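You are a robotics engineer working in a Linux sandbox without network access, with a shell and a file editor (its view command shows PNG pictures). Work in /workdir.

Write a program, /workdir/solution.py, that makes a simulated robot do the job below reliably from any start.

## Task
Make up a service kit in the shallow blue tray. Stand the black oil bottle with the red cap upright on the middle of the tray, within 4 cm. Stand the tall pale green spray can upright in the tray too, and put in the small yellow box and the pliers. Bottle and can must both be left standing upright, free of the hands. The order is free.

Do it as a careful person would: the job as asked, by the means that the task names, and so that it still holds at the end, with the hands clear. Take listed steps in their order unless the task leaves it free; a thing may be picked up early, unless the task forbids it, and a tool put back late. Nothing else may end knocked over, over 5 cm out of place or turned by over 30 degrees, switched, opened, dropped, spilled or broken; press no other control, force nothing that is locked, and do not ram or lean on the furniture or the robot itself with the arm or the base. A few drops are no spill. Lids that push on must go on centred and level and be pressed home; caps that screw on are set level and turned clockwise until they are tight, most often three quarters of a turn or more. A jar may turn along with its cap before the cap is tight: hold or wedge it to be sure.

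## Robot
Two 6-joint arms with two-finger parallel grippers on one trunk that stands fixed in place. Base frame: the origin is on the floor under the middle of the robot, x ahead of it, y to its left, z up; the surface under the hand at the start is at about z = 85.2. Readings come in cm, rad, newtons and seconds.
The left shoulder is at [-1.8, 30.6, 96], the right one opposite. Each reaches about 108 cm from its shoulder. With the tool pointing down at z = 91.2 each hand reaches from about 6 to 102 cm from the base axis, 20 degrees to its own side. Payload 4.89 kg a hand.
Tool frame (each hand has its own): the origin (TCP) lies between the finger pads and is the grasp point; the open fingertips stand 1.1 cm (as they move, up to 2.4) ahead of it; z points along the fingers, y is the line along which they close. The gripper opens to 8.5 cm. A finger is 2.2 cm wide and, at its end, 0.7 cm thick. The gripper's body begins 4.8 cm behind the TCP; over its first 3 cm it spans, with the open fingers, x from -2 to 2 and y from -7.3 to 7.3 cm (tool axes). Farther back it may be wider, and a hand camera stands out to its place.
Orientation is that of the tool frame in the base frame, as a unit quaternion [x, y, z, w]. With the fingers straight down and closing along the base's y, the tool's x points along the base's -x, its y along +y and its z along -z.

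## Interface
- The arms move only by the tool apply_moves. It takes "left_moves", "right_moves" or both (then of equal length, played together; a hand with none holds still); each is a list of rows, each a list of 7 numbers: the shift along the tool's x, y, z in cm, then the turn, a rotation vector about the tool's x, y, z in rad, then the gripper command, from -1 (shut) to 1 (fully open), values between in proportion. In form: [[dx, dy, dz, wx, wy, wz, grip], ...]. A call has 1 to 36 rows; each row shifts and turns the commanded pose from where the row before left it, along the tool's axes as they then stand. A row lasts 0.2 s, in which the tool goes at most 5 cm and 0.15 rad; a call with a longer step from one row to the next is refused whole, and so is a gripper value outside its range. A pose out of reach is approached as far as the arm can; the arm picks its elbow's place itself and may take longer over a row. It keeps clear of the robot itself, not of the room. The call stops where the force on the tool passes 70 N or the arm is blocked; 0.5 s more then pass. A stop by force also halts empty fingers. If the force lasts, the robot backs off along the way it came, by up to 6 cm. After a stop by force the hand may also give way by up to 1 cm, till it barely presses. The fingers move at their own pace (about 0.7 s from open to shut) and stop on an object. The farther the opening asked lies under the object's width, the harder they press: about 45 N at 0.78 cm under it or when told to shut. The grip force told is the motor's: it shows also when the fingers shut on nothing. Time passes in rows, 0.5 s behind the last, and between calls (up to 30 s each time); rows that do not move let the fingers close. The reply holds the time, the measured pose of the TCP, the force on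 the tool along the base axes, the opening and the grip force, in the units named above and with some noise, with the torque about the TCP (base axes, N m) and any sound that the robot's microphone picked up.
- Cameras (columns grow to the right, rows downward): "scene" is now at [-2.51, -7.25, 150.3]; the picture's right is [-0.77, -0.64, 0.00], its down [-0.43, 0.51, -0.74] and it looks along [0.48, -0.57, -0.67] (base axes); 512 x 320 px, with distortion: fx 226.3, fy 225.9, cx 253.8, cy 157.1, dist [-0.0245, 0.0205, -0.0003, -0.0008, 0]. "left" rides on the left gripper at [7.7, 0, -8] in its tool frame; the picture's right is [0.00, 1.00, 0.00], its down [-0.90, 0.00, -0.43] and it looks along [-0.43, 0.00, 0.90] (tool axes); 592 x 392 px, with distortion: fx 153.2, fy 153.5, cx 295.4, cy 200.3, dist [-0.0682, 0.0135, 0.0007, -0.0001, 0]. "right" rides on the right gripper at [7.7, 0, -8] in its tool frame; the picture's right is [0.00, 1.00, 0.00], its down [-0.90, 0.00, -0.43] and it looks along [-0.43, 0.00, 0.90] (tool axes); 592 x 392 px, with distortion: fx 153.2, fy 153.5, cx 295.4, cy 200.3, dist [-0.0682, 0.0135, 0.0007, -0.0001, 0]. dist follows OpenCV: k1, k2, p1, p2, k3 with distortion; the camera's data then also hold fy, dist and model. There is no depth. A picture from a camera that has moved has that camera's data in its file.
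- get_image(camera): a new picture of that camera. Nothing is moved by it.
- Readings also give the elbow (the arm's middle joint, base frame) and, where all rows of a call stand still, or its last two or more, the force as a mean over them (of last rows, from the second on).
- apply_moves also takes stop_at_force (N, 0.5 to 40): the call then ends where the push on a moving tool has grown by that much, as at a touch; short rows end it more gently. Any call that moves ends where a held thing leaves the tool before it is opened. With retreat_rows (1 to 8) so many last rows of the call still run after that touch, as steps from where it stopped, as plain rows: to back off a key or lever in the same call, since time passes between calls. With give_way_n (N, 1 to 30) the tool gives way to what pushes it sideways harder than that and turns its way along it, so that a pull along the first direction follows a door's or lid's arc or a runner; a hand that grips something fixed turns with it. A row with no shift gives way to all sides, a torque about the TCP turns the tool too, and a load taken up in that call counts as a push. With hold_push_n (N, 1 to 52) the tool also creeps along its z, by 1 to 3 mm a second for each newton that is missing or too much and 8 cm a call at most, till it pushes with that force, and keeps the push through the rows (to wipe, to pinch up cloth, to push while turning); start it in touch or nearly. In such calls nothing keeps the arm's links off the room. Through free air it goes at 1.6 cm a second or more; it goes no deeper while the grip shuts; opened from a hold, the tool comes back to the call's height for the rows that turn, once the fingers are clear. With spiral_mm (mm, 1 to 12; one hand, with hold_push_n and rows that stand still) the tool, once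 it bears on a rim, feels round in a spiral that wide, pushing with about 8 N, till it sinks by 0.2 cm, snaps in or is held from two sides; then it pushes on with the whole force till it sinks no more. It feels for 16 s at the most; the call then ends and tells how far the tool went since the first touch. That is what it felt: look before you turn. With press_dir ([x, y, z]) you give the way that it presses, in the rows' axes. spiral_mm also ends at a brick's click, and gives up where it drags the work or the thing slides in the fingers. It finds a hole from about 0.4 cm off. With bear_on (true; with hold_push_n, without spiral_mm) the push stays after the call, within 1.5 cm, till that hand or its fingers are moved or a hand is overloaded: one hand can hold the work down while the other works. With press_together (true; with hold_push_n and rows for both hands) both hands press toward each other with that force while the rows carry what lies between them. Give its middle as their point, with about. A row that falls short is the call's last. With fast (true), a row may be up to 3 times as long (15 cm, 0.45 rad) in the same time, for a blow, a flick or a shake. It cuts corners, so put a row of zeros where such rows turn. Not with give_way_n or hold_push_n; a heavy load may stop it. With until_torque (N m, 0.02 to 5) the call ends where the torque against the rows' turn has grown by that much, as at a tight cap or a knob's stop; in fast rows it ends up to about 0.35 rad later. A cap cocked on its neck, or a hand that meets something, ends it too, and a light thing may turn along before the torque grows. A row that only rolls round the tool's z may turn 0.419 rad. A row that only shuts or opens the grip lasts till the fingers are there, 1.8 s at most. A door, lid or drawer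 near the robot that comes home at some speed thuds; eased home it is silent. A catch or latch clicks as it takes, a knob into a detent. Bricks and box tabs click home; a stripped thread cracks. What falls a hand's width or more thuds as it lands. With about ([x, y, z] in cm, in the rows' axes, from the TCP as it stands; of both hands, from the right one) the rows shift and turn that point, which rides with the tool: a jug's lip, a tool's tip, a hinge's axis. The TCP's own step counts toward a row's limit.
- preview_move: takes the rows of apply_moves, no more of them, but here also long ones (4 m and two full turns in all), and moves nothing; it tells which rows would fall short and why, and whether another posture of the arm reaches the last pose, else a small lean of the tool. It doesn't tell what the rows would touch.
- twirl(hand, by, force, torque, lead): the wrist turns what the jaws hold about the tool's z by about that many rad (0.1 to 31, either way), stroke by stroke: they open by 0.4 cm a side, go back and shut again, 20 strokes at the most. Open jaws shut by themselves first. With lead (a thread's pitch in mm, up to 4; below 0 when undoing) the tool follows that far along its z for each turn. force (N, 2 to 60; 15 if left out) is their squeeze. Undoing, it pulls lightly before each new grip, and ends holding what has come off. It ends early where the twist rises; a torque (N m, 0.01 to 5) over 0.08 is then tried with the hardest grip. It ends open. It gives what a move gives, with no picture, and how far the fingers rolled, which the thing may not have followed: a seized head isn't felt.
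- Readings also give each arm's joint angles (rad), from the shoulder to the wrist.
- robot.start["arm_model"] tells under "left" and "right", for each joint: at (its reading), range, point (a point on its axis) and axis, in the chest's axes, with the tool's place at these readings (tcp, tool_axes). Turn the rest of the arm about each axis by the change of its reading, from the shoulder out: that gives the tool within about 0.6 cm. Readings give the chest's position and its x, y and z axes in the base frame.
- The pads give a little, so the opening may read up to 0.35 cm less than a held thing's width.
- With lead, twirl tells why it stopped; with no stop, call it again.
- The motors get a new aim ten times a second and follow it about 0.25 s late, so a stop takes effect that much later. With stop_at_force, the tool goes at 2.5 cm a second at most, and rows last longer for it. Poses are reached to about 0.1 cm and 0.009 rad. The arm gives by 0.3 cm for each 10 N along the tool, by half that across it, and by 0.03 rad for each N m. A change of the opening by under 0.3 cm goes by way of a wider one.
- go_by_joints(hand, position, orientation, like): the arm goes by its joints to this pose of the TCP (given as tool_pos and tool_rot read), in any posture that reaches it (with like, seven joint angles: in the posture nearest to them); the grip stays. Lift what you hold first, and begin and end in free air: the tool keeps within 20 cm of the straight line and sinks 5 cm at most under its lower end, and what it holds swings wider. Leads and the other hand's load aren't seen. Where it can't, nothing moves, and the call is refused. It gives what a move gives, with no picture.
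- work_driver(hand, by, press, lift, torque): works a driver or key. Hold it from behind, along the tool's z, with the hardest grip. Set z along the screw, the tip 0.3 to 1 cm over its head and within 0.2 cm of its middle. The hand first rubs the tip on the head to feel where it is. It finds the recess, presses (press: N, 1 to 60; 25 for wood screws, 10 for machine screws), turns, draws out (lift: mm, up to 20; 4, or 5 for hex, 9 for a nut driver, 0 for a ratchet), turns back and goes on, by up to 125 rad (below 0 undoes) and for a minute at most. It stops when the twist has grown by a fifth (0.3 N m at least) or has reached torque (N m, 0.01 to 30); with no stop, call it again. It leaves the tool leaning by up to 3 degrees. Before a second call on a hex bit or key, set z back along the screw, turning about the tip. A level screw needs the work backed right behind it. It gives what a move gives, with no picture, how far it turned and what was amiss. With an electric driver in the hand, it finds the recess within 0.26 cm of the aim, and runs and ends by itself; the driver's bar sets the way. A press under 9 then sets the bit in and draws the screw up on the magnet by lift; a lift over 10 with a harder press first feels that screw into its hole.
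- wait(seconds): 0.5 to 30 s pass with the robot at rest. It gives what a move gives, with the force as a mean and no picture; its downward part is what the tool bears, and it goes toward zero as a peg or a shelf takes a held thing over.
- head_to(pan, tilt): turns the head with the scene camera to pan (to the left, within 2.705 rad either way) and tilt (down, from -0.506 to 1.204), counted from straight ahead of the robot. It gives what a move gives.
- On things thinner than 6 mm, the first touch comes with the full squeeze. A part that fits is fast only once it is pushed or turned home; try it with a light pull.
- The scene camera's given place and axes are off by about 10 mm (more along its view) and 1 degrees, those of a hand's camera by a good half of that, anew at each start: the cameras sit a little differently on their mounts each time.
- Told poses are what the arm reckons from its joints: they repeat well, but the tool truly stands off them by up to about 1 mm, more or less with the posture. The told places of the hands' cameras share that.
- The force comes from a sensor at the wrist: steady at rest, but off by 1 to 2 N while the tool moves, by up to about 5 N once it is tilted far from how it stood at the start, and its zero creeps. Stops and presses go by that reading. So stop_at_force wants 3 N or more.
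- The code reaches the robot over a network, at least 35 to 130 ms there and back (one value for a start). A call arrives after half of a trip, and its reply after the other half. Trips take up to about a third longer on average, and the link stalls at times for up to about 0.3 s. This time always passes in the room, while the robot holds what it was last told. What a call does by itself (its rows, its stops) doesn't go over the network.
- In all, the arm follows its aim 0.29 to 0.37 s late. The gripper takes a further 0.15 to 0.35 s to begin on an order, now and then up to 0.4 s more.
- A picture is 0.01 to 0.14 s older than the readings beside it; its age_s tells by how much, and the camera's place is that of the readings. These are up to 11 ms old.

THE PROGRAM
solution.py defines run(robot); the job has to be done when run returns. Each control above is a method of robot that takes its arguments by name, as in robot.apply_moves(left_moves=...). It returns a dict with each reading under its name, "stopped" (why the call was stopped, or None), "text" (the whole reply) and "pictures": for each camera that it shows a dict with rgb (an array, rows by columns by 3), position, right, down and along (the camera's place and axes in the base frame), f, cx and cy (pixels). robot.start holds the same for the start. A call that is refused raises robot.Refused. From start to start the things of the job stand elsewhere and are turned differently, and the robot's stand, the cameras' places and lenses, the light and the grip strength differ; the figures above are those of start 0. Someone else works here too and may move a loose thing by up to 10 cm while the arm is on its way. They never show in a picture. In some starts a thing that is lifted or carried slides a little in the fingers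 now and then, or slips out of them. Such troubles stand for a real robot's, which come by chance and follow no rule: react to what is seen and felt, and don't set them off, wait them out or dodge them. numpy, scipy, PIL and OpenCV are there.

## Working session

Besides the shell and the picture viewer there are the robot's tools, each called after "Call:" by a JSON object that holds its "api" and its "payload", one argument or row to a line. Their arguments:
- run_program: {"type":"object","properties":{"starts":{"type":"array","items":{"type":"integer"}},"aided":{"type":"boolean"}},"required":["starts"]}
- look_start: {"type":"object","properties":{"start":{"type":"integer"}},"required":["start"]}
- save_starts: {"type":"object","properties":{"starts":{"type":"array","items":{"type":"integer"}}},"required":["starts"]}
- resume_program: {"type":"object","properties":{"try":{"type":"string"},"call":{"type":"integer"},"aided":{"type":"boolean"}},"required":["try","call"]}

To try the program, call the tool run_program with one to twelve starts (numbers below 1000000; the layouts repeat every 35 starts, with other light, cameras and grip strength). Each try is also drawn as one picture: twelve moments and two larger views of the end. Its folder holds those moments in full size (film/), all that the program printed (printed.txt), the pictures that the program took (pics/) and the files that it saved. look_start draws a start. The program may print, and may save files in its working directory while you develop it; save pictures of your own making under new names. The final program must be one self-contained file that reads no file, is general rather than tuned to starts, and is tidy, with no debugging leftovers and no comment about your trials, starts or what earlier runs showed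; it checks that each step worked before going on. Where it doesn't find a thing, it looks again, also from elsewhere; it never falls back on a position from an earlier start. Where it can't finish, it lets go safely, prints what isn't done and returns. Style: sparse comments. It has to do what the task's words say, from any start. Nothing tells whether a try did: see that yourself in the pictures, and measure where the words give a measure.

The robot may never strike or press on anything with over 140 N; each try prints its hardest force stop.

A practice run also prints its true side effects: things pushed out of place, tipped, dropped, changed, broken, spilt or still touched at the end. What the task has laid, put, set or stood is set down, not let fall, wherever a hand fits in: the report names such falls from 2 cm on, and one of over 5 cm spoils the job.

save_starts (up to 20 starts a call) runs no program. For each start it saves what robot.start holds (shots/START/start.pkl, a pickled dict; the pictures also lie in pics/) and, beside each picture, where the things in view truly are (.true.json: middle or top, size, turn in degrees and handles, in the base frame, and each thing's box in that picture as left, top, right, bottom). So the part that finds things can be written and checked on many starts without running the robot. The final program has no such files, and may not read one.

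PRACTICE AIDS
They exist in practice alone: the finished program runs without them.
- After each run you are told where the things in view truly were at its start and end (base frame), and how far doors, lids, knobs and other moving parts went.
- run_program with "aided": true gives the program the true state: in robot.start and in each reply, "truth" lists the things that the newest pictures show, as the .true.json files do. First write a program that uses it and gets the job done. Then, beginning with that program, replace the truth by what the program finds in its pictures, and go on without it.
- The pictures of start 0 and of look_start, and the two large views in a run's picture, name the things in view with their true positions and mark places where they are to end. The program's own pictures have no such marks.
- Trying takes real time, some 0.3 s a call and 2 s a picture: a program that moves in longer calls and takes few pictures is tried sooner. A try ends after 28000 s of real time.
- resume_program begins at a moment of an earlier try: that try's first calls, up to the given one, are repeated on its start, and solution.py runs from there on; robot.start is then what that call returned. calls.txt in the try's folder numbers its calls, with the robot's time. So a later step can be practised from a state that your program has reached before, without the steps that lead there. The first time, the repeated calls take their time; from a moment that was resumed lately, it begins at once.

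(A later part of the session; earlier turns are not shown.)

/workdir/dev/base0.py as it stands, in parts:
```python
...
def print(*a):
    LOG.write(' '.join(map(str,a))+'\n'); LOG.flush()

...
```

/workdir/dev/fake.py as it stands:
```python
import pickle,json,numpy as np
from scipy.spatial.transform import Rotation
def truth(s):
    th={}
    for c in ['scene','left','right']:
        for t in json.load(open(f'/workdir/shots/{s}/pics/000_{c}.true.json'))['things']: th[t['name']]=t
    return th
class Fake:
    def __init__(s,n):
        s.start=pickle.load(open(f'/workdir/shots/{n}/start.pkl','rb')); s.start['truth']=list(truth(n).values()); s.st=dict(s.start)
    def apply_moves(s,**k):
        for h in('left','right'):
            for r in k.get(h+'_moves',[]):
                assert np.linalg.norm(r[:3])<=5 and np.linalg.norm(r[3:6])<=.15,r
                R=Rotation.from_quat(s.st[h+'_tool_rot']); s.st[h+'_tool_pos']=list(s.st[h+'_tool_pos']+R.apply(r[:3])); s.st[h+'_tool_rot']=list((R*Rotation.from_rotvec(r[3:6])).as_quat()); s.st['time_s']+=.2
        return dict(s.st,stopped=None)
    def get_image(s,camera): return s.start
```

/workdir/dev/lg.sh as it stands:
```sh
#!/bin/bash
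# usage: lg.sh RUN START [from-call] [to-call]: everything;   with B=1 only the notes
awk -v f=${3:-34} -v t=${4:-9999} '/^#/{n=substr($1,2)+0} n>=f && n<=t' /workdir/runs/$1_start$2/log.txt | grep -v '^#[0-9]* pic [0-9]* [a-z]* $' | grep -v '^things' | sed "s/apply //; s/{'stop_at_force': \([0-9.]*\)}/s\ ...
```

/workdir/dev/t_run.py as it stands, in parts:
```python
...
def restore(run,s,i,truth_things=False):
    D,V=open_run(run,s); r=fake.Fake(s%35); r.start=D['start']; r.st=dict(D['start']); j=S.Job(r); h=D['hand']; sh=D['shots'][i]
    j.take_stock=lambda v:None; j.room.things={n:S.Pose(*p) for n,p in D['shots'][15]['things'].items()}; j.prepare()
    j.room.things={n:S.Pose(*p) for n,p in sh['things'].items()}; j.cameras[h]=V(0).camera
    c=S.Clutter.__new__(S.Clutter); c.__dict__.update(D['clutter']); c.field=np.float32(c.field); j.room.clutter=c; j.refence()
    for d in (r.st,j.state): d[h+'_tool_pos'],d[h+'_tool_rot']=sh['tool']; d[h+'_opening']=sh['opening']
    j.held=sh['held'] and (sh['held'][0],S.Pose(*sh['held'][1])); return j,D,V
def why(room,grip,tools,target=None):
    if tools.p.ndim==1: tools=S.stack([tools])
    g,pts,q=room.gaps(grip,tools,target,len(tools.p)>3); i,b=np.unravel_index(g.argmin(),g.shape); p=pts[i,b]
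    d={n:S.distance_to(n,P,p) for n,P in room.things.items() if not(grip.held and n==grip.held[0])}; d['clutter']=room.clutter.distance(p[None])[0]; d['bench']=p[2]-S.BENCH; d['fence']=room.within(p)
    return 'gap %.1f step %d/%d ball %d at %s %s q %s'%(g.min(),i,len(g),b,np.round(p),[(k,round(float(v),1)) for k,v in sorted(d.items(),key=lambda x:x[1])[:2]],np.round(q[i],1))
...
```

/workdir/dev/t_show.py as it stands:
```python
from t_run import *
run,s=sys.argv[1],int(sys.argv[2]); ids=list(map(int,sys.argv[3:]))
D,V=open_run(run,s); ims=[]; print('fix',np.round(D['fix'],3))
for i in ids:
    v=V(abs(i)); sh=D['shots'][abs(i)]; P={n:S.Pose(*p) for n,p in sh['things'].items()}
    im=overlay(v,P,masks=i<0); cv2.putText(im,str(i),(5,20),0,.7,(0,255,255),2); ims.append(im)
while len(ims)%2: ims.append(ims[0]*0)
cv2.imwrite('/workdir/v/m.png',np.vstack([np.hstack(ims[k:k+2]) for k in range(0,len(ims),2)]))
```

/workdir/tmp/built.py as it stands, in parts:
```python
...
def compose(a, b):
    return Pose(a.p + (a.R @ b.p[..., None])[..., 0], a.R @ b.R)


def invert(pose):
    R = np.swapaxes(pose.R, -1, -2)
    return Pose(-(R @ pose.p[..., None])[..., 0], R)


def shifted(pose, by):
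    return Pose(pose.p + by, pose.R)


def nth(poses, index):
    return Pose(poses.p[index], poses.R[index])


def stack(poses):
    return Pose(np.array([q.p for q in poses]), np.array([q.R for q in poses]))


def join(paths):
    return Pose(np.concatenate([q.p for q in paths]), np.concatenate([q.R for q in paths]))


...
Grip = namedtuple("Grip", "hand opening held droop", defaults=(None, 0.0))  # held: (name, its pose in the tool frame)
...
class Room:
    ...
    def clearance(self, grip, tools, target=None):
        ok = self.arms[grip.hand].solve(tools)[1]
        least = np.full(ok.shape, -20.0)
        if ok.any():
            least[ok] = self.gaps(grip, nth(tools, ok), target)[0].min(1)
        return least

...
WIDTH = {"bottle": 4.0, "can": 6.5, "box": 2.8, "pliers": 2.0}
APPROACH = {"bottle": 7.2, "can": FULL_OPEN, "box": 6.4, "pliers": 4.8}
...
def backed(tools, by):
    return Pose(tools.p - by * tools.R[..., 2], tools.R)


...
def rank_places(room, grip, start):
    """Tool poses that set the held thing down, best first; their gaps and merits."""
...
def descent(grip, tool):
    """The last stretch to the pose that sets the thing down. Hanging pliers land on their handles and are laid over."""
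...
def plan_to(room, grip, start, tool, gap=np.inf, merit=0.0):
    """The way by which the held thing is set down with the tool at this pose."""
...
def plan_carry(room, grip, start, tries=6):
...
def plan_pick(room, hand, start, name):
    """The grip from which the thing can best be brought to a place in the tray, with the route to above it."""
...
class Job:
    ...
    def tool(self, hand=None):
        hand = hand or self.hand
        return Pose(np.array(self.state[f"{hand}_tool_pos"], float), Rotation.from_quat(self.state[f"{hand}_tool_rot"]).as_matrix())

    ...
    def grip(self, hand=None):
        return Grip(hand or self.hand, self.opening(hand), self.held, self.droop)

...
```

```bash
cd /workdir; (B=1 dev/lg.sh 016 7 | grep -v "^slide\|^refit" | cut -c1-170 | head -130; grep "stopped" runs/016_start7/log.txt | grep -v "changed" | cut -c1-260)
```

```text
#35 pic 15 right cover [98.7,-67.6,89.0] 128.0; flap [89.8,-24.9,90.9] 90.0
#37 pic 16 right sheet [115.3,-58.6,85.4] 90.0; lever [119.4,-39.6,101.3] 
grip pliers 1.88 19.4
droop 0.07 1.3 1.3
carry 0.41 [37.69,-39.31,88.32] 39.0
TROUBLE the pliers slipped out
#52 pic 21 right pliers [71.5,-58.7,85.7] -86.0
#54 pic 22 right handle [73.4,-60.2,85.7] 
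options [('pliers',(0.7),[-0.3,-0.3,-0.9])]
grip pliers 1.88 20.0
droop 0.14 1.28 1.28
carry 0.63 [37.4,-39.28,88.34] 39.0
#70 pic 29 right SLID pliers [1.5,1.3,-2.9]
droop 1.12 1.3 0.08
#71 pic 30 right SLID pliers [1.5,1.3,-2.9]
droop 1.12 1.3 0.07
carry 1.29 [37.4,-39.28,88.34] 17.0
#73 pic 31 right SLID pliers [1.5,1.3,-2.9]
#75 pic 32 right SLID pliers [1.9,0.8,-2.9]
droop 1.12 1.3 0.15
#77 pic 33 right SLID pliers [2.1,0.2,-2.8]
droop 1.12 1.3 0.05
#79 pic 34 right SLID pliers [2.0,-0.4,-2.8]
watch bottle 0.0 0.73 [38.81,-19.37,85.2]
droop 1.12 1.3 0.17
#80 pic 35 right SLID pliers [2.0,-0.4,-2.8]
carry -18.91 [75.52,-57.06,87.88] 17.5
#81 pic 36 right SLID pliers [2.0,-0.4,-2.8]
#83 pic 37 right SLID pliers [2.0,0.3,-2.8]
droop 1.12 1.3 0.0
#85 pic 38 right SLID pliers [1.9,0.9,-2.9]
droop 1.12 1.3 0.13
#87 pic 39 right SLID pliers [1.6,1.4,-2.9]
droop 1.19 1.18 0.02
#89 pic 40 right SLID pliers [1.6,1.5,-2.9]
droop 1.19 1.17 0.02
down [-0.06,0.01,0.05]
#94 pic 41 right pliers [71.5,-58.4,85.7] -88.0; handle [73.3,-59.9,85.7] 
TROUBLE no way to set the pliers down in the tray
options [('pliers',(0.3),[0.0,0.0,-1.0])]
grip pliers 1.88 20.1
droop 0.0 1.12 1.12
carry 0.79 [36.69,-38.29,88.09] 46.0
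droop 0.0 1.2 1.2
#116 pic 51 right SLID pliers [2.4,1.8,-3.8]
watch bottle 0.0 0.91 [49.99,-25.72,85.2]
droop 1.47 1.25 0.08
#117 pic 52 right SLID pliers [2.5,1.8,-3.8]
carry -21.94 [75.22,-57.72,87.63] 31.21
#118 pic 53 right SLID pliers [2.5,1.8,-3.8]
#120 pic 54 right SLID pliers [2.5,1.8,-3.9]
droop 1.47 1.24 0.07
#122 pic 55 right can [69.0,-68.7,95.7] 76.0; button [68.9,-69.0,107.7] ; SLID pliers [2.7,1.7,-3.8]
droop 1.54 0.89 0.04
#123 pic 56 right SLID pliers [2.7,1.7,-3.8]
droop 1.54 0.9 0.04
carry -10.26 [75.22,-57.72,87.63] 15.17
#124 pic 57 right SLID pliers [2.7,1.7,-3.8]
droop 1.54 0.93 0.04
#126 pic 58 right can [68.9,-69.1,95.8] 76.0; button [68.7,-69.7,107.8] ; SLID pliers [2.8,1.8,-3.8]
droop 1.54 0.74 0.04
#127 pic 59 right SLID pliers [2.8,1.8,-3.9]
droop 1.54 0.73 0.04
carry -10.49 [75.22,-57.72,87.63] 15.26
#128 pic 60 right SLID pliers [2.8,1.8,-3.9]
droop 1.54 0.72 0.04
#130 pic 61 right can [68.7,-69.1,95.8] 76.0; button [68.4,-69.7,107.8] ; SLID pliers [2.8,1.7,-3.9]
droop 1.54 0.75 0.03
#131 pic 62 right SLID pliers [2.8,1.7,-3.9]
carry -10.42 [75.22,-57.72,87.63] 15.23
#132 pic 63 right SLID pliers [2.8,1.7,-3.9]
droop 1.54 0.76 0.05
#134 pic 64 right can [68.8,-69.4,95.8] 76.0; button [68.7,-69.9,107.8] ; SLID pliers [2.8,1.8,-3.9]
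droop 1.61 0.74 0.04
#135 pic 65 right SLID pliers [2.9,1.8,-3.9]
droop 1.61 0.74 0.05
carry -9.35 [75.22,-57.72,87.63] 15.16
#136 pic 66 right SLID pliers [2.8,1.8,-3.9]
droop 1.54 0.75 0.04
#138 pic 67 right can [68.4,-69.5,95.9] 76.0; button [67.8,-70.2,107.8] ; SLID pliers [2.8,1.8,-3.9]
watch can 0.43 0.71 [68.42,-70.02,85.2]
droop 1.54 0.83 0.05
#139 pic 68 right SLID pliers [2.8,1.8,-3.9]
droop 1.54 0.83 0.04
carry -10.36 [75.22,-57.72,87.63] 15.22
#140 pic 69 right SLID pliers [2.8,1.8,-3.9]
#142 pic 70 right can [68.7,-69.5,95.8] 76.0; button [68.4,-70.0,107.8] ; SLID pliers [2.8,1.8,-3.9]
droop 1.61 0.77 0.05
#143 pic 71 right SLID pliers [2.8,1.9,-3.9]
droop 1.61 0.78 0.04
carry -9.09 [75.22,-57.72,87.63] 15.09
#144 pic 72 right SLID pliers [2.8,1.9,-3.9]
droop 1.61 0.76 0.04
#146 pic 73 right can [68.4,-69.7,95.9] 75.0; button [67.8,-70.3,107.8] ; SLID pliers [2.8,1.8,-3.8]
droop 1.61 0.83 0.04
#147 pic 74 right SLID pliers [2.8,1.8,-3.8]
droop 1.61 0.84 0.04
carry -9.45 [75.22,-57.72,87.63] 15.17
#148 pic 75 right SLID pliers [2.8,1.8,-3.8]
droop 1.54 0.84 0.03
#150 pic 76 right button [68.1,-70.4,107.8] ; SLID pliers [2.8,1.8,-3.8]
droop 1.54 0.78 0.04
#151 pic 77 right SLID pliers [2.8,1.8,-3.8]
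droop 1.54 0.79 0.04
carry -10.18 [75.22,-57.72,87.63] 15.19
#152 pic 78 right SLID pliers [2.8,1.8,-3.8]
droop 1.54 0.8 0.03
#154 pic 79 right can [68.7,-69.4,95.7] 75.0; button [68.5,-69.7,107.7] ; SLID pliers [2.8,1.8,-3.8]
droop 1.61 0.87 0.03
#159 pic 80 right can [68.8,-69.2,95.7] 75.0; pliers [79.0,-64.9,86.0] -169.0; button [68.8,-69.2,107.6] ; handle [77.8,-66.9,86.0] 
options [('pliers',(-0.7),[-0.2,0.2,-1.0]),('box',(1.5),[0.2,-0.7,-0.7])]
grip box 3.0 19.6
#176 pic 88 right SLID box [-0.0,0.2,-1.0]
carry 1.46 [39.28,-61.72,91.73] 5.65
#178 pic 89 right SLID box [0.0,0.2,-0.9]
#180 pic 90 right SLID box [0.0,0.2,-1.0]
#182 pic 91 right SLID box [0.0,0.1,-1.0]
#184 pic 92 right SLID box [0.1,0.1,-0.9]
#186 pic 93 right SLID box [0.1,0.1,-1.0]
down [0.04,0.03,1.15]
#189 pic 94 right SLID box [0.1,0.1,-1.0]
carry 1.48 [39.24,-60.22,91.73] 2.69
#190 pic 95 right SLID box [0.1,0.1,-1.0]
#192 pic 96 right SLID box [0.0,0.1,-0.9]
#193 pic 97 right SLID box [0.0,0.1,-0.9]
down [0.03,0.03,1.12]
#196 pic 98 right SLID box [0.1,0.2,-1.0]
carry 1.1 [39.19,-58.72,91.73] 2.62
#197 pic 99 right SLID box [0.1,0.2,-1.0]
#199 pic 100 right SLID box [0.0,0.1,-1.0]
#48 t=111.2 apply r 8  p [72.92, -56.83, 99.42] o 0.0 F [-0.5, -1.0, 0.6] q1 -0.26 stopped in row 8 (right hand): the held thing left the tool; the commanded pose is now the measured one 
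#125 t=261.3 apply r 1  p [68.05, -63.19, 102.89] o 1.88 F [0.0, 1.2, 3.2] q1 -0.52 stopped in row 1 (right hand): the force on the tool passed its limit at 83 N (the readings are from after the stop); the commanded pose is now the measured one ['stops so far:
#133 t=273.7 apply r 1  p [67.89, -63.39, 102.79] o 1.88 F [-0.5, 1.4, 1.9] q1 -0.52 stopped in row 1 (right hand): the force on the tool passed its limit at 84 N (the readings are from after the stop); the commanded pose is now the measured one ['stops so far
#141 t=286.9 apply r 1  p [67.67, -63.42, 102.72] o 1.88 F [-0.3, 1.3, 3.7] q1 -0.52 stopped in row 1 (right hand): the force on the tool passed its limit at 82 N (the readings are from after the stop); the commanded pose is now the measured one ['stops so far
#149 t=289.4 apply r 1  p [67.32, -63.77, 102.82] o 1.88 F [0.6, 1.5, 3.3] q1 -0.54 stopped in row 1 (right hand): the force on the tool passed its limit at 85 N (the readings are from after the stop); the commanded pose is now the measured one ['stops so far:
#391 t=629.0 apply r 8  p [58.74, -59.85, 104.32] o 0.0 F [-2.2, 1.1, 1.4] q1 -0.45 stopped in row 6 (right hand): the held thing left the tool; the commanded pose is now the measured one ['stops so far: 4, the hardest at 85 N']
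```

```bash
cd /workdir; (B=1 dev/lg.sh 016 7 199 | grep -v "^slide\|^refit\|SLID box \[0.[01],0.[0-2],-[01].[09]\]$" | cut -c1-170 | head -110)
```

```text
down [0.02,-0.01,1.15]
#204 pic 102 right box [40.2,-54.3,86.9] 58.0
watch box 0.0 0.88 [39.16,-58.28,87.05]
options [('pliers',(-0.7),[-0.2,0.2,-1.0]),('can',(0.8),[-0.6,-0.5,-0.6])]
grip can 6.4 19.8
carry 0.83 [34.3,-61.91,102.4] 5.48
#227 pic 113 right SLID can [-0.1,-0.1,-0.5]; SLID button [0.4,0.2,-0.6]
#228 pic 114 right SLID can [-0.1,-0.1,-0.5]; SLID button [0.4,0.2,-0.6]
carry 1.25 [68.66,-69.21,102.88] 5.5
#230 pic 115 right SLID can [-0.1,-0.0,-0.5]; SLID button [0.4,0.2,-0.5]
#232 pic 116 right SLID can [-0.2,-0.1,-0.5]; SLID button [0.3,0.2,-0.6]
#234 pic 117 right SLID can [-0.1,-0.1,-0.5]; SLID button [0.3,0.2,-0.6]
#236 pic 118 right SLID can [-0.2,-0.1,-0.5]; SLID button [0.4,0.2,-0.6]
down [-0.01,0.05,-0.23]
#240 pic 119 right can [68.2,-69.6,95.7] 74.0; button [68.2,-69.6,107.6] 
TROUBLE no way to set the can down in the tray
grip can 6.4 19.9
carry 0.85 [34.36,-61.83,102.4] 5.57
TROUBLE the can slipped out
#264 pic 129 right can [58.8,-67.5,95.7] 73.0; button [58.8,-67.5,107.6] 
options [('pliers',(0.5),[-0.1,0.1,-1.0])]
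grip pliers 1.88 19.8
droop 0.0 1.19 1.19
carry 1.25 [36.99,-36.62,88.67] 17.0
droop 0.0 1.16 1.16
droop 0.0 1.15 1.15
droop 0.0 0.89 0.89
#288 pic 140 right SLID pliers [2.0,-0.3,-3.2]
droop 1.19 1.3 0.12
#289 pic 141 right SLID pliers [2.0,-0.3,-3.2]
droop 1.19 1.3 0.11
carry 0.91 [80.4,-68.34,87.74] 18.0
#291 pic 142 right SLID pliers [2.0,-0.3,-3.2]
#293 pic 143 right SLID pliers [2.0,-1.0,-3.7]
droop 1.26 1.28 0.13
TROUBLE the pliers slipped out
#298 pic 144 right pliers [78.0,-71.5,85.7] 141.0; handle [75.7,-71.9,85.7] 
options [('pliers',(-0.2),[0.0,0.0,-1.0]),('can',(0.5),[-0.8,-0.4,-0.4])]
grip can 6.47 19.2
carry 1.1 [34.33,-61.85,101.15] 5.53
down [-0.08,0.01,-0.03]
#325 pic 156 right can [34.3,-61.9,96.1] 78.0; button [34.3,-61.9,108.0] 
options [('pliers',(0.6),[-0.0,-0.3,-1.0])]
grip pliers 1.88 19.6
droop 0.07 1.3 1.3
carry 1.25 [31.05,-38.12,88.4] 16.0
#341 pic 163 right SLID pliers [-0.2,-2.7,-3.2]
droop 1.26 1.27 0.02
#342 pic 164 right SLID pliers [-0.2,-2.7,-3.2]
carry 1.22 [31.05,-38.12,88.4] 16.0
#343 pic 165 right SLID pliers [-0.2,-2.7,-3.2]
#345 pic 166 right SLID pliers [-1.0,-2.4,-3.1]
droop 1.26 1.3 0.05
#347 pic 167 right SLID pliers [-1.7,-2.0,-3.1]
droop 1.33 1.11 0.27
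#349 pic 168 right SLID pliers [-2.1,-1.6,-3.2]
droop 1.26 1.3 0.31
#351 pic 169 right SLID pliers [-2.6,-0.8,-3.5]
droop 1.26 1.3 0.3
#353 pic 170 right SLID pliers [-2.6,-0.8,-3.4]
droop 1.26 1.3 0.09
down [6.65,2.03,10.17]
#356 pic 171 right SLID pliers [-2.6,-0.9,-3.4]
droop 1.26 1.3 0.18
carry 1.09 [76.52,-74.45,87.93] 16.0
#358 pic 172 right SLID pliers [-2.5,-0.8,-3.4]
droop 1.26 1.3 0.34
#360 pic 173 right SLID pliers [-2.2,-1.5,-3.4]
droop 1.26 1.23 0.27
#362 pic 174 right SLID pliers [-1.7,-2.2,-3.6]
droop 1.26 1.16 0.2
#364 pic 175 right SLID pliers [-0.9,-2.6,-3.7]
droop 1.26 1.21 0.1
#366 pic 176 right SLID pliers [-0.1,-2.8,-3.7]
droop 1.26 1.19 0.01
#368 pic 177 right SLID pliers [-0.2,-2.8,-3.7]
droop 1.26 1.19 0.02
down [0.49,6.87,10.43]
#371 pic 178 right SLID pliers [-0.1,-2.7,-3.7]
droop 1.26 1.18 0.01
carry 1.23 [31.05,-38.12,88.4] 18.0
#373 pic 179 right SLID pliers [-0.1,-2.6,-3.7]
#375 pic 180 right SLID pliers [-1.2,-2.4,-3.6]
droop 1.26 1.18 0.13
#377 pic 181 right rag [55.4,-43.3,89.5] 96.0; SLID pliers [-2.0,-1.8,-3.6]
droop 1.26 1.01 0.2
#379 pic 182 right rag [52.7,-43.1,89.5] 67.0; SLID pliers [-2.6,-0.9,-3.9]
droop 1.26 1.3 0.36
#381 pic 183 right SLID pliers [-2.6,-0.9,-4.0]
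droop 1.26 1.3 0.17
down [6.69,2.0,10.67]
#384 pic 184 right SLID pliers [-2.6,-0.8,-4.4]
droop 1.26 1.23 0.18
#386 pic 185 right SLID pliers [-2.6,-0.8,-4.4]
droop 1.26 1.25 0.29
#388 pic 186 right SLID pliers [-2.3,-1.6,-5.0]
droop 1.26 1.16 0.25
#390 pic 187 right SLID pliers [-1.9,-2.2,-5.0]
droop 1.26 1.0 0.22
#395 pic 188 right pliers [53.2,-67.4,85.7] 93.0; handle [51.4,-65.9,85.7] 
options [('pliers',(0.1),[-0.4,-0.3,-0.8]),('bottle',(1.2),[-0.3,-0.4,-0.9])]
watch can 0.39 0.41 [32.63,-65.13,85.2]
grip bottle 4.03 19.1
carry 1.25 [33.83,-48.35,107.06] 5.44
#413 pic 196 right SLID bottle [0.5,0.9,-2.3]; SLID lid [0.0,0.1,-2.3]
#414 pic 197 right SLID bottle [0.5,0.9,-2.3]; SLID lid [0.0,0.1,-2.3]
carry 1.16 [33.83,-48.34,109.06] 3.49
#415 pic 198 right SLID bottle [0.5,0.9,-2.3]; SLID lid [0.0,0.1,-2.3]
#417 pic 199 right SLID bottle [0.7,0.6,-2.2]; SLID lid [0.0,0.1,-2.3]
#418 pic 200 right SLID bottle [0.8,0.6,-2.2]; SLID lid [0.0,0.1,-2.3]
```

```bash
cd /workdir; dev/lg.sh 016 18 30 | cut -c1-170; cd dev; python t_show.py 016 7 34 -34 33 51
```

```text
#30 t=61.4 r 5  p [57.98,-23.4,126.63] o 8.51 F [-0.3,0.2,0.1] q1 0.13  
#32 t=63.1 r 4  p [53.32,-20.48,129.23] o 8.51 F [-0.1,0.0,0.0] q1 0.2  
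options [('pliers',(-0.1),[-0.2,0.2,-1.0]),('box',(0.9),[0.8,-0.3,-0.5])]
#34 t=87.6 r 13  p [28.95,-16.22,97.73] o 6.43 F [0.2,-0.7,-3.4] q1 1.04  
TROUBLE the arm fell short
#35 t=95.0 r 1  p [27.84,-16.62,94.95] o 6.43 F [0.4,-0.7,-3.7] q1 1.08  
refit box 0.88 [0.14,0.06,0.0] 0.27
#37 t=102.2 r 5  p [27.67,-18.09,94.92] o 6.43 F [-0.2,-0.5,-3.9] q1 1.0  
refit box 0.85 [0.01,-0.01,0.0] 0.01
#39 t=103.4 r 1  p [27.66,-18.07,94.93] o 6.43 F [-0.1,-0.6,-4.0] q1 1.0  
#40 t=104.5 r 6 s6 p [27.88,-18.13,94.75] o 6.43 F [-0.3,-0.6,-3.8] q1 1.0  
#41 t=105.9 r 3  p [27.88,-18.12,94.76] o 6.43 F [-0.35,-0.81,-3.72] q1 1.0  
#42 t=108.1 r 7  p [21.83,-17.45,98.28] o 6.43 F [0.2,-0.8,-4.6] q1 1.24  
TROUBLE no place to look from
#43 t=145.0 r 17 s10 p [21.83,-17.47,113.08] o 8.51 F [0.0,-1.2,-4.5] q1 1.24  
fix [ 0.125 -0.29  -1.082  0.005  0.003  0.004]
```

View /workdir/v/m.png

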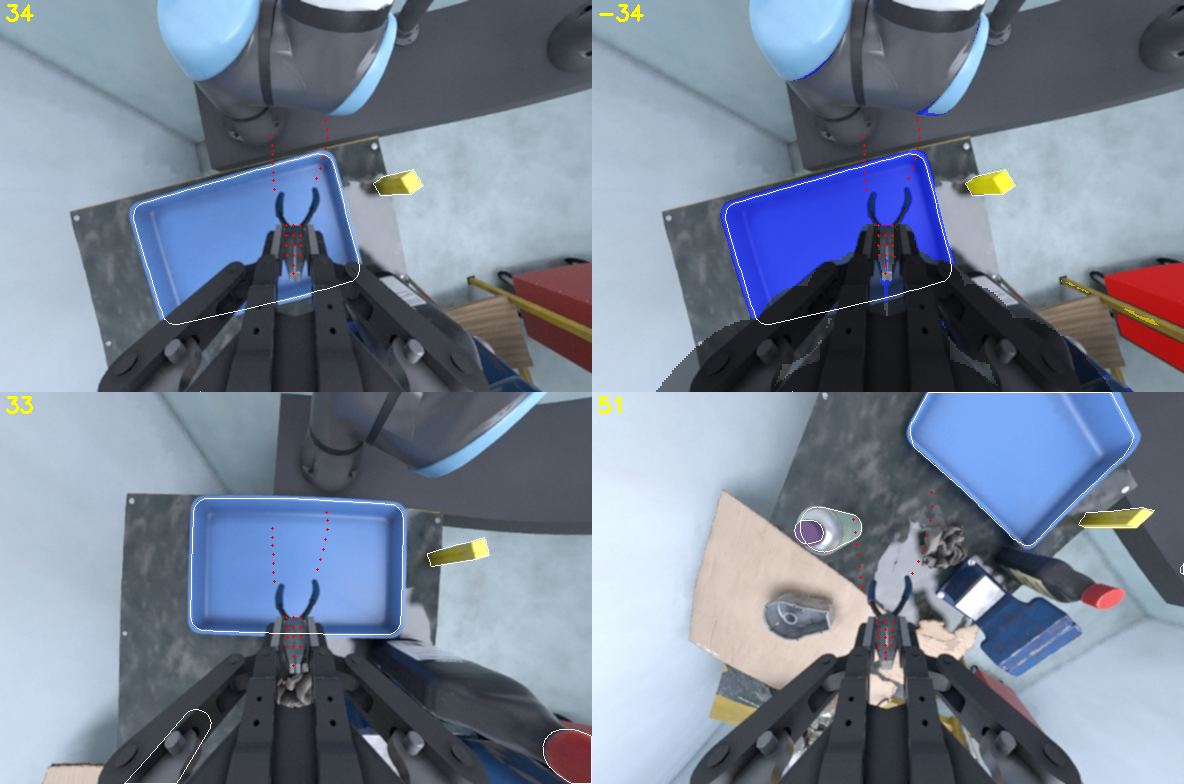

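```bash
cd /workdir/dev; grep -h "^grip" ../runs/01[56]_*/log.txt | awk '{print $NF}' | tr '\n' ' '; cat > /tmp/a.py <<'EOF'
import sys; sys.path.insert(0,'/workdir/dev')
from t_run import *
for pic,droop in ((114,0),(141,1.19),(171,1.26),(20,0),(50,0),(94,0)):
    j,D,V=restore('016',7,pic); room=j.room; j.droop=droop; g=j.grip(); st=j.tool()
    if not g.held: print(pic,'not held'); continue
    tools,gaps,merits=S.rank_places(room,g,st); print('==',pic,g.held[0],np.round(st.p),len(gaps))
    for i in range(2):
        t=S.nth(tools,i); down=S.descent(g,t); p=S.plan_to(room,g,st,t,gaps[i],merits[i])
        print('  ',np.round(t.p),'place %.1f'%gaps[i],p and 'plan %.1f h %.0f'%(p.gap,p.legs[1].p[0,2]-t.p[2]),'down %.1f'%room.clearance(S.Grip(g.hand,g.opening),down,g.held[0]).min(), p and why(room,g,S.join(p.legs)))
j,D,V=restore('016',15,21); room=j.room; n='pliers'; p=S.plan_pick(room,j.hand,j.tool(),n); e=S.Grip(j.hand,S.APPROACH[n])
print('15 pliers',p.gap,why(room,e,S.stack([S.backed(p.tool,b) for b in(0,3.5,7)]),n))
g=S.Grip(j.hand,S.WIDTH[n],(n,S.compose(S.invert(p.tool),room.things[n]))); c=S.plan_carry(room,g,S.shifted(p.tool,S.UP)); print(c.gap,why(room,g,S.join(c.legs)))
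EOF
python /tmp/a.py; grep -n "preview" e*.py | head -3; grep -h -i -m2 "fall short\|fell short\|keeps clear" -r ../runs/00*/printed.txt | head -5 | cut -c1-400
```

```text
26.6 26.4 27.2 26.6 34.1 34.9 35.1 34.5 34.6 23.2 23.3 22.8 23.0 22.0 34.1 33.5 33.5 31.0 30.9 31.1 30.7 38.1 37.9 37.9 36.6 22.8 22.9 22.8 22.4 22.1 22.9 19.4 20.0 20.1 19.6 19.8 19.9 19.8 19.2 19.6 19.1 19.8 == 114 can [ 34. -62. 108.] 437
   [ 34. -62. 103.] place 0.8 plan -2.4 h 4 down -2.9 gap 0.8 step 0/6 ball 0 at [ 13. -30.  96.] [('bench', 10.8), ('tray', 10.8)] q [-0.5 -0.   1.9  1.2  2.4 -0.8]
   [ 34. -62. 103.] place 1.1 plan -2.4 h 4 down -2.9 gap 0.8 step 0/8 ball 0 at [ 13. -30.  96.] [('bench', 10.8), ('tray', 10.8)] q [-0.5 -0.   1.9  1.2  2.4 -0.8]
== 141 pliers [ 51. -41. 106.] 75
   [ 34. -34.  89.] place -0.0 plan -3.2 h 17 down -3.7 gap -3.8 step 14/17 ball 5 at [-19. -34. 129.] [('fence', 4.9), ('bench', 44.2)] q [-0.3 -0.7  2.3  1.5  1.6 -0.6]
   [ 34. -36.  89.] place -0.0 plan -2.8 h 17 down -3.3 gap -3.4 step 14/17 ball 5 at [-19. -33. 129.] [('fence', 5.3), ('bench', 44.0)] q [-0.3 -0.7  2.3  1.5  1.6 -0.6]
== 171 pliers [ 38. -36. 100.] 74
   [ 29. -40.  88.] place 1.1 plan -9.6 h 13 down -10.1 gap 0.3 step 0/8 ball 81 at [ 43. -38.  90.] [('tray', 1.2), ('bench', 4.3)] q [-0.2 -0.3  2.1  1.6  1.7  2.7]
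   [ 29. -41.  88.] place 0.0 plan -9.1 h 13 down -9.6 gap 0.3 step 0/10 ball 81 at [ 43. -38.  90.] [('tray', 1.2), ('bench', 4.3)] q [-0.2 -0.3  2.1  1.6  1.7  2.7]
== 20 pliers [ 76. -57.  89.] 69
   [ 38. -39.  88.] place 1.6 plan 0.4 h 39 down 2.6 gap -0.3 step 1/59 ball 61 at [ 69. -65.  89.] [('can', 0.6), ('bench', 3.3)] q [-0.3  0.8  1.   1.5  2.  -0.9]
   [ 35. -38.  88.] place 1.1 plan 0.4 h 39 down 3.1 gap -0.3 step 1/61 ball 61 at [ 69. -65.  89.] [('can', 0.6), ('bench', 3.3)] q [-0.3  0.8  1.   1.5  2.  -0.9]
== 50 pliers [ 72. -57. 104.] 78
   [ 37. -38.  88.] place 2.7 plan 1.1 h 17 down 2.7 gap 1.1 step 26/36 ball 5 at [-14. -35. 133.] [('fence', 9.8), ('bench', 47.6)] q [-0.3 -0.5  2.2  1.7  1.6 -0.4]
   [ 36. -39.  88.] place 2.4 plan 1.3 h 17 down 2.4 gap 1.3 step 25/35 ball 5 at [-14. -34. 133.] [('fence', 10.0), ('bench', 47.4)] q [-0.4 -0.5  2.2  1.7  1.6 -0.1]
== 94 box [ 39. -62.  94.] 652
   [ 39. -62.  92.] place 1.5 plan -1.8 h 3 down -2.3 gap 1.5 step 4/6 ball 0 at [ 12. -30.  96.] [('bench', 10.8), ('tray', 11.5)] q [-0.4  0.   2.3  2.3  2.4 -1.5]
   [ 39. -60.  92.] place 1.8 plan 0.0 h 3 down -0.5 gap 1.5 step 0/6 ball 0 at [ 12. -29.  96.] [('bench', 10.8), ('tray', 11.5)] q [-0.4  0.   2.3  2.3  2.4 -1.5]
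15 pliers -0.5673216874772888 gap 0.6 step 0/3 ball 55 at [81. 41. 97.] [('clutter', 3.1), ('pliers', 10.3)] q [-0.2  0.9  0.9  1.8  1.6  0.1]
-0.5056870334104133 gap -2.0 step 0/43 ball 57 at [78. 43. 87.] [('clutter', -1.1), ('bench', 1.6)] q [-0.2  0.9  0.9  1.8  1.6  0.1]
e1.py:8:    print(robot.preview_move(right_moves=[[-80,0,0,0,0,0,1]]))
{'stopped': None, 'text': 'right hand would fall short: row 1 (row 1: joint 3 at its end (1 is at the shoulder); short by 54.1 cm and 0.0 rad; no clear posture reaches the last pose from here)', 'right hand would fall short': 'row 1 (row 1: joint 3 at its end (1 is at the shoulder); short by 54.1 cm and 0.0 rad; no clear posture reaches the last pose from here)', 'truth': [{'name': 'motor oil bott
```

```bash
cd /workdir/dev; dev=1; ./lg.sh 016 7 197 204 | cut -c1-150; python t_show.py 016 7 100 101 102 129 >/dev/null
```

```text
#197 pic 99 right SLID box [0.1,0.2,-1.0]
slide box 0.25 0.51 0.51
#198 t=347.6 r 1  p [39.18,-58.67,94.2] o 3.0 F [-1.3,-1.6,-0.6] q1 -0.37  ['stops so far: 4,the hardest at 85 N']
#199 pic 100 right SLID box [0.0,0.1,-1.0]
slide box 0.0 0.51 0.51
#200 pic 101 right SLID box [0.0,0.1,-1.0]
slide box 0.75 0.52 0.52
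#201 t=350.2 r 27 s4 p [39.21,-58.73,92.88] o 3.0 F [-0.5,-1.4,1.1] q1 -0.37 TOUCH9 ['stops so far: 4,the hardest at 85 N']
down [0.02,-0.01,1.15]
#202 t=351.9 r 3  p [39.21,-58.74,92.88] o 5.21 F [-0.6,-1.96,0.51] q1 -0.37  ['stops so far: 4,the hardest at 85 N']
#203 t=354.0 r 7  p [40.25,-53.92,97.82] o 5.21 F [-1.4,-2.5,-0.9] q1 -0.23  ['stops so far: 4,the hardest at 85 N']
#204 pic 102 right box [40.2,-54.3,86.9] 58.0
watch box 0.0 0.88 [39.16,-58.28,87.05]
```

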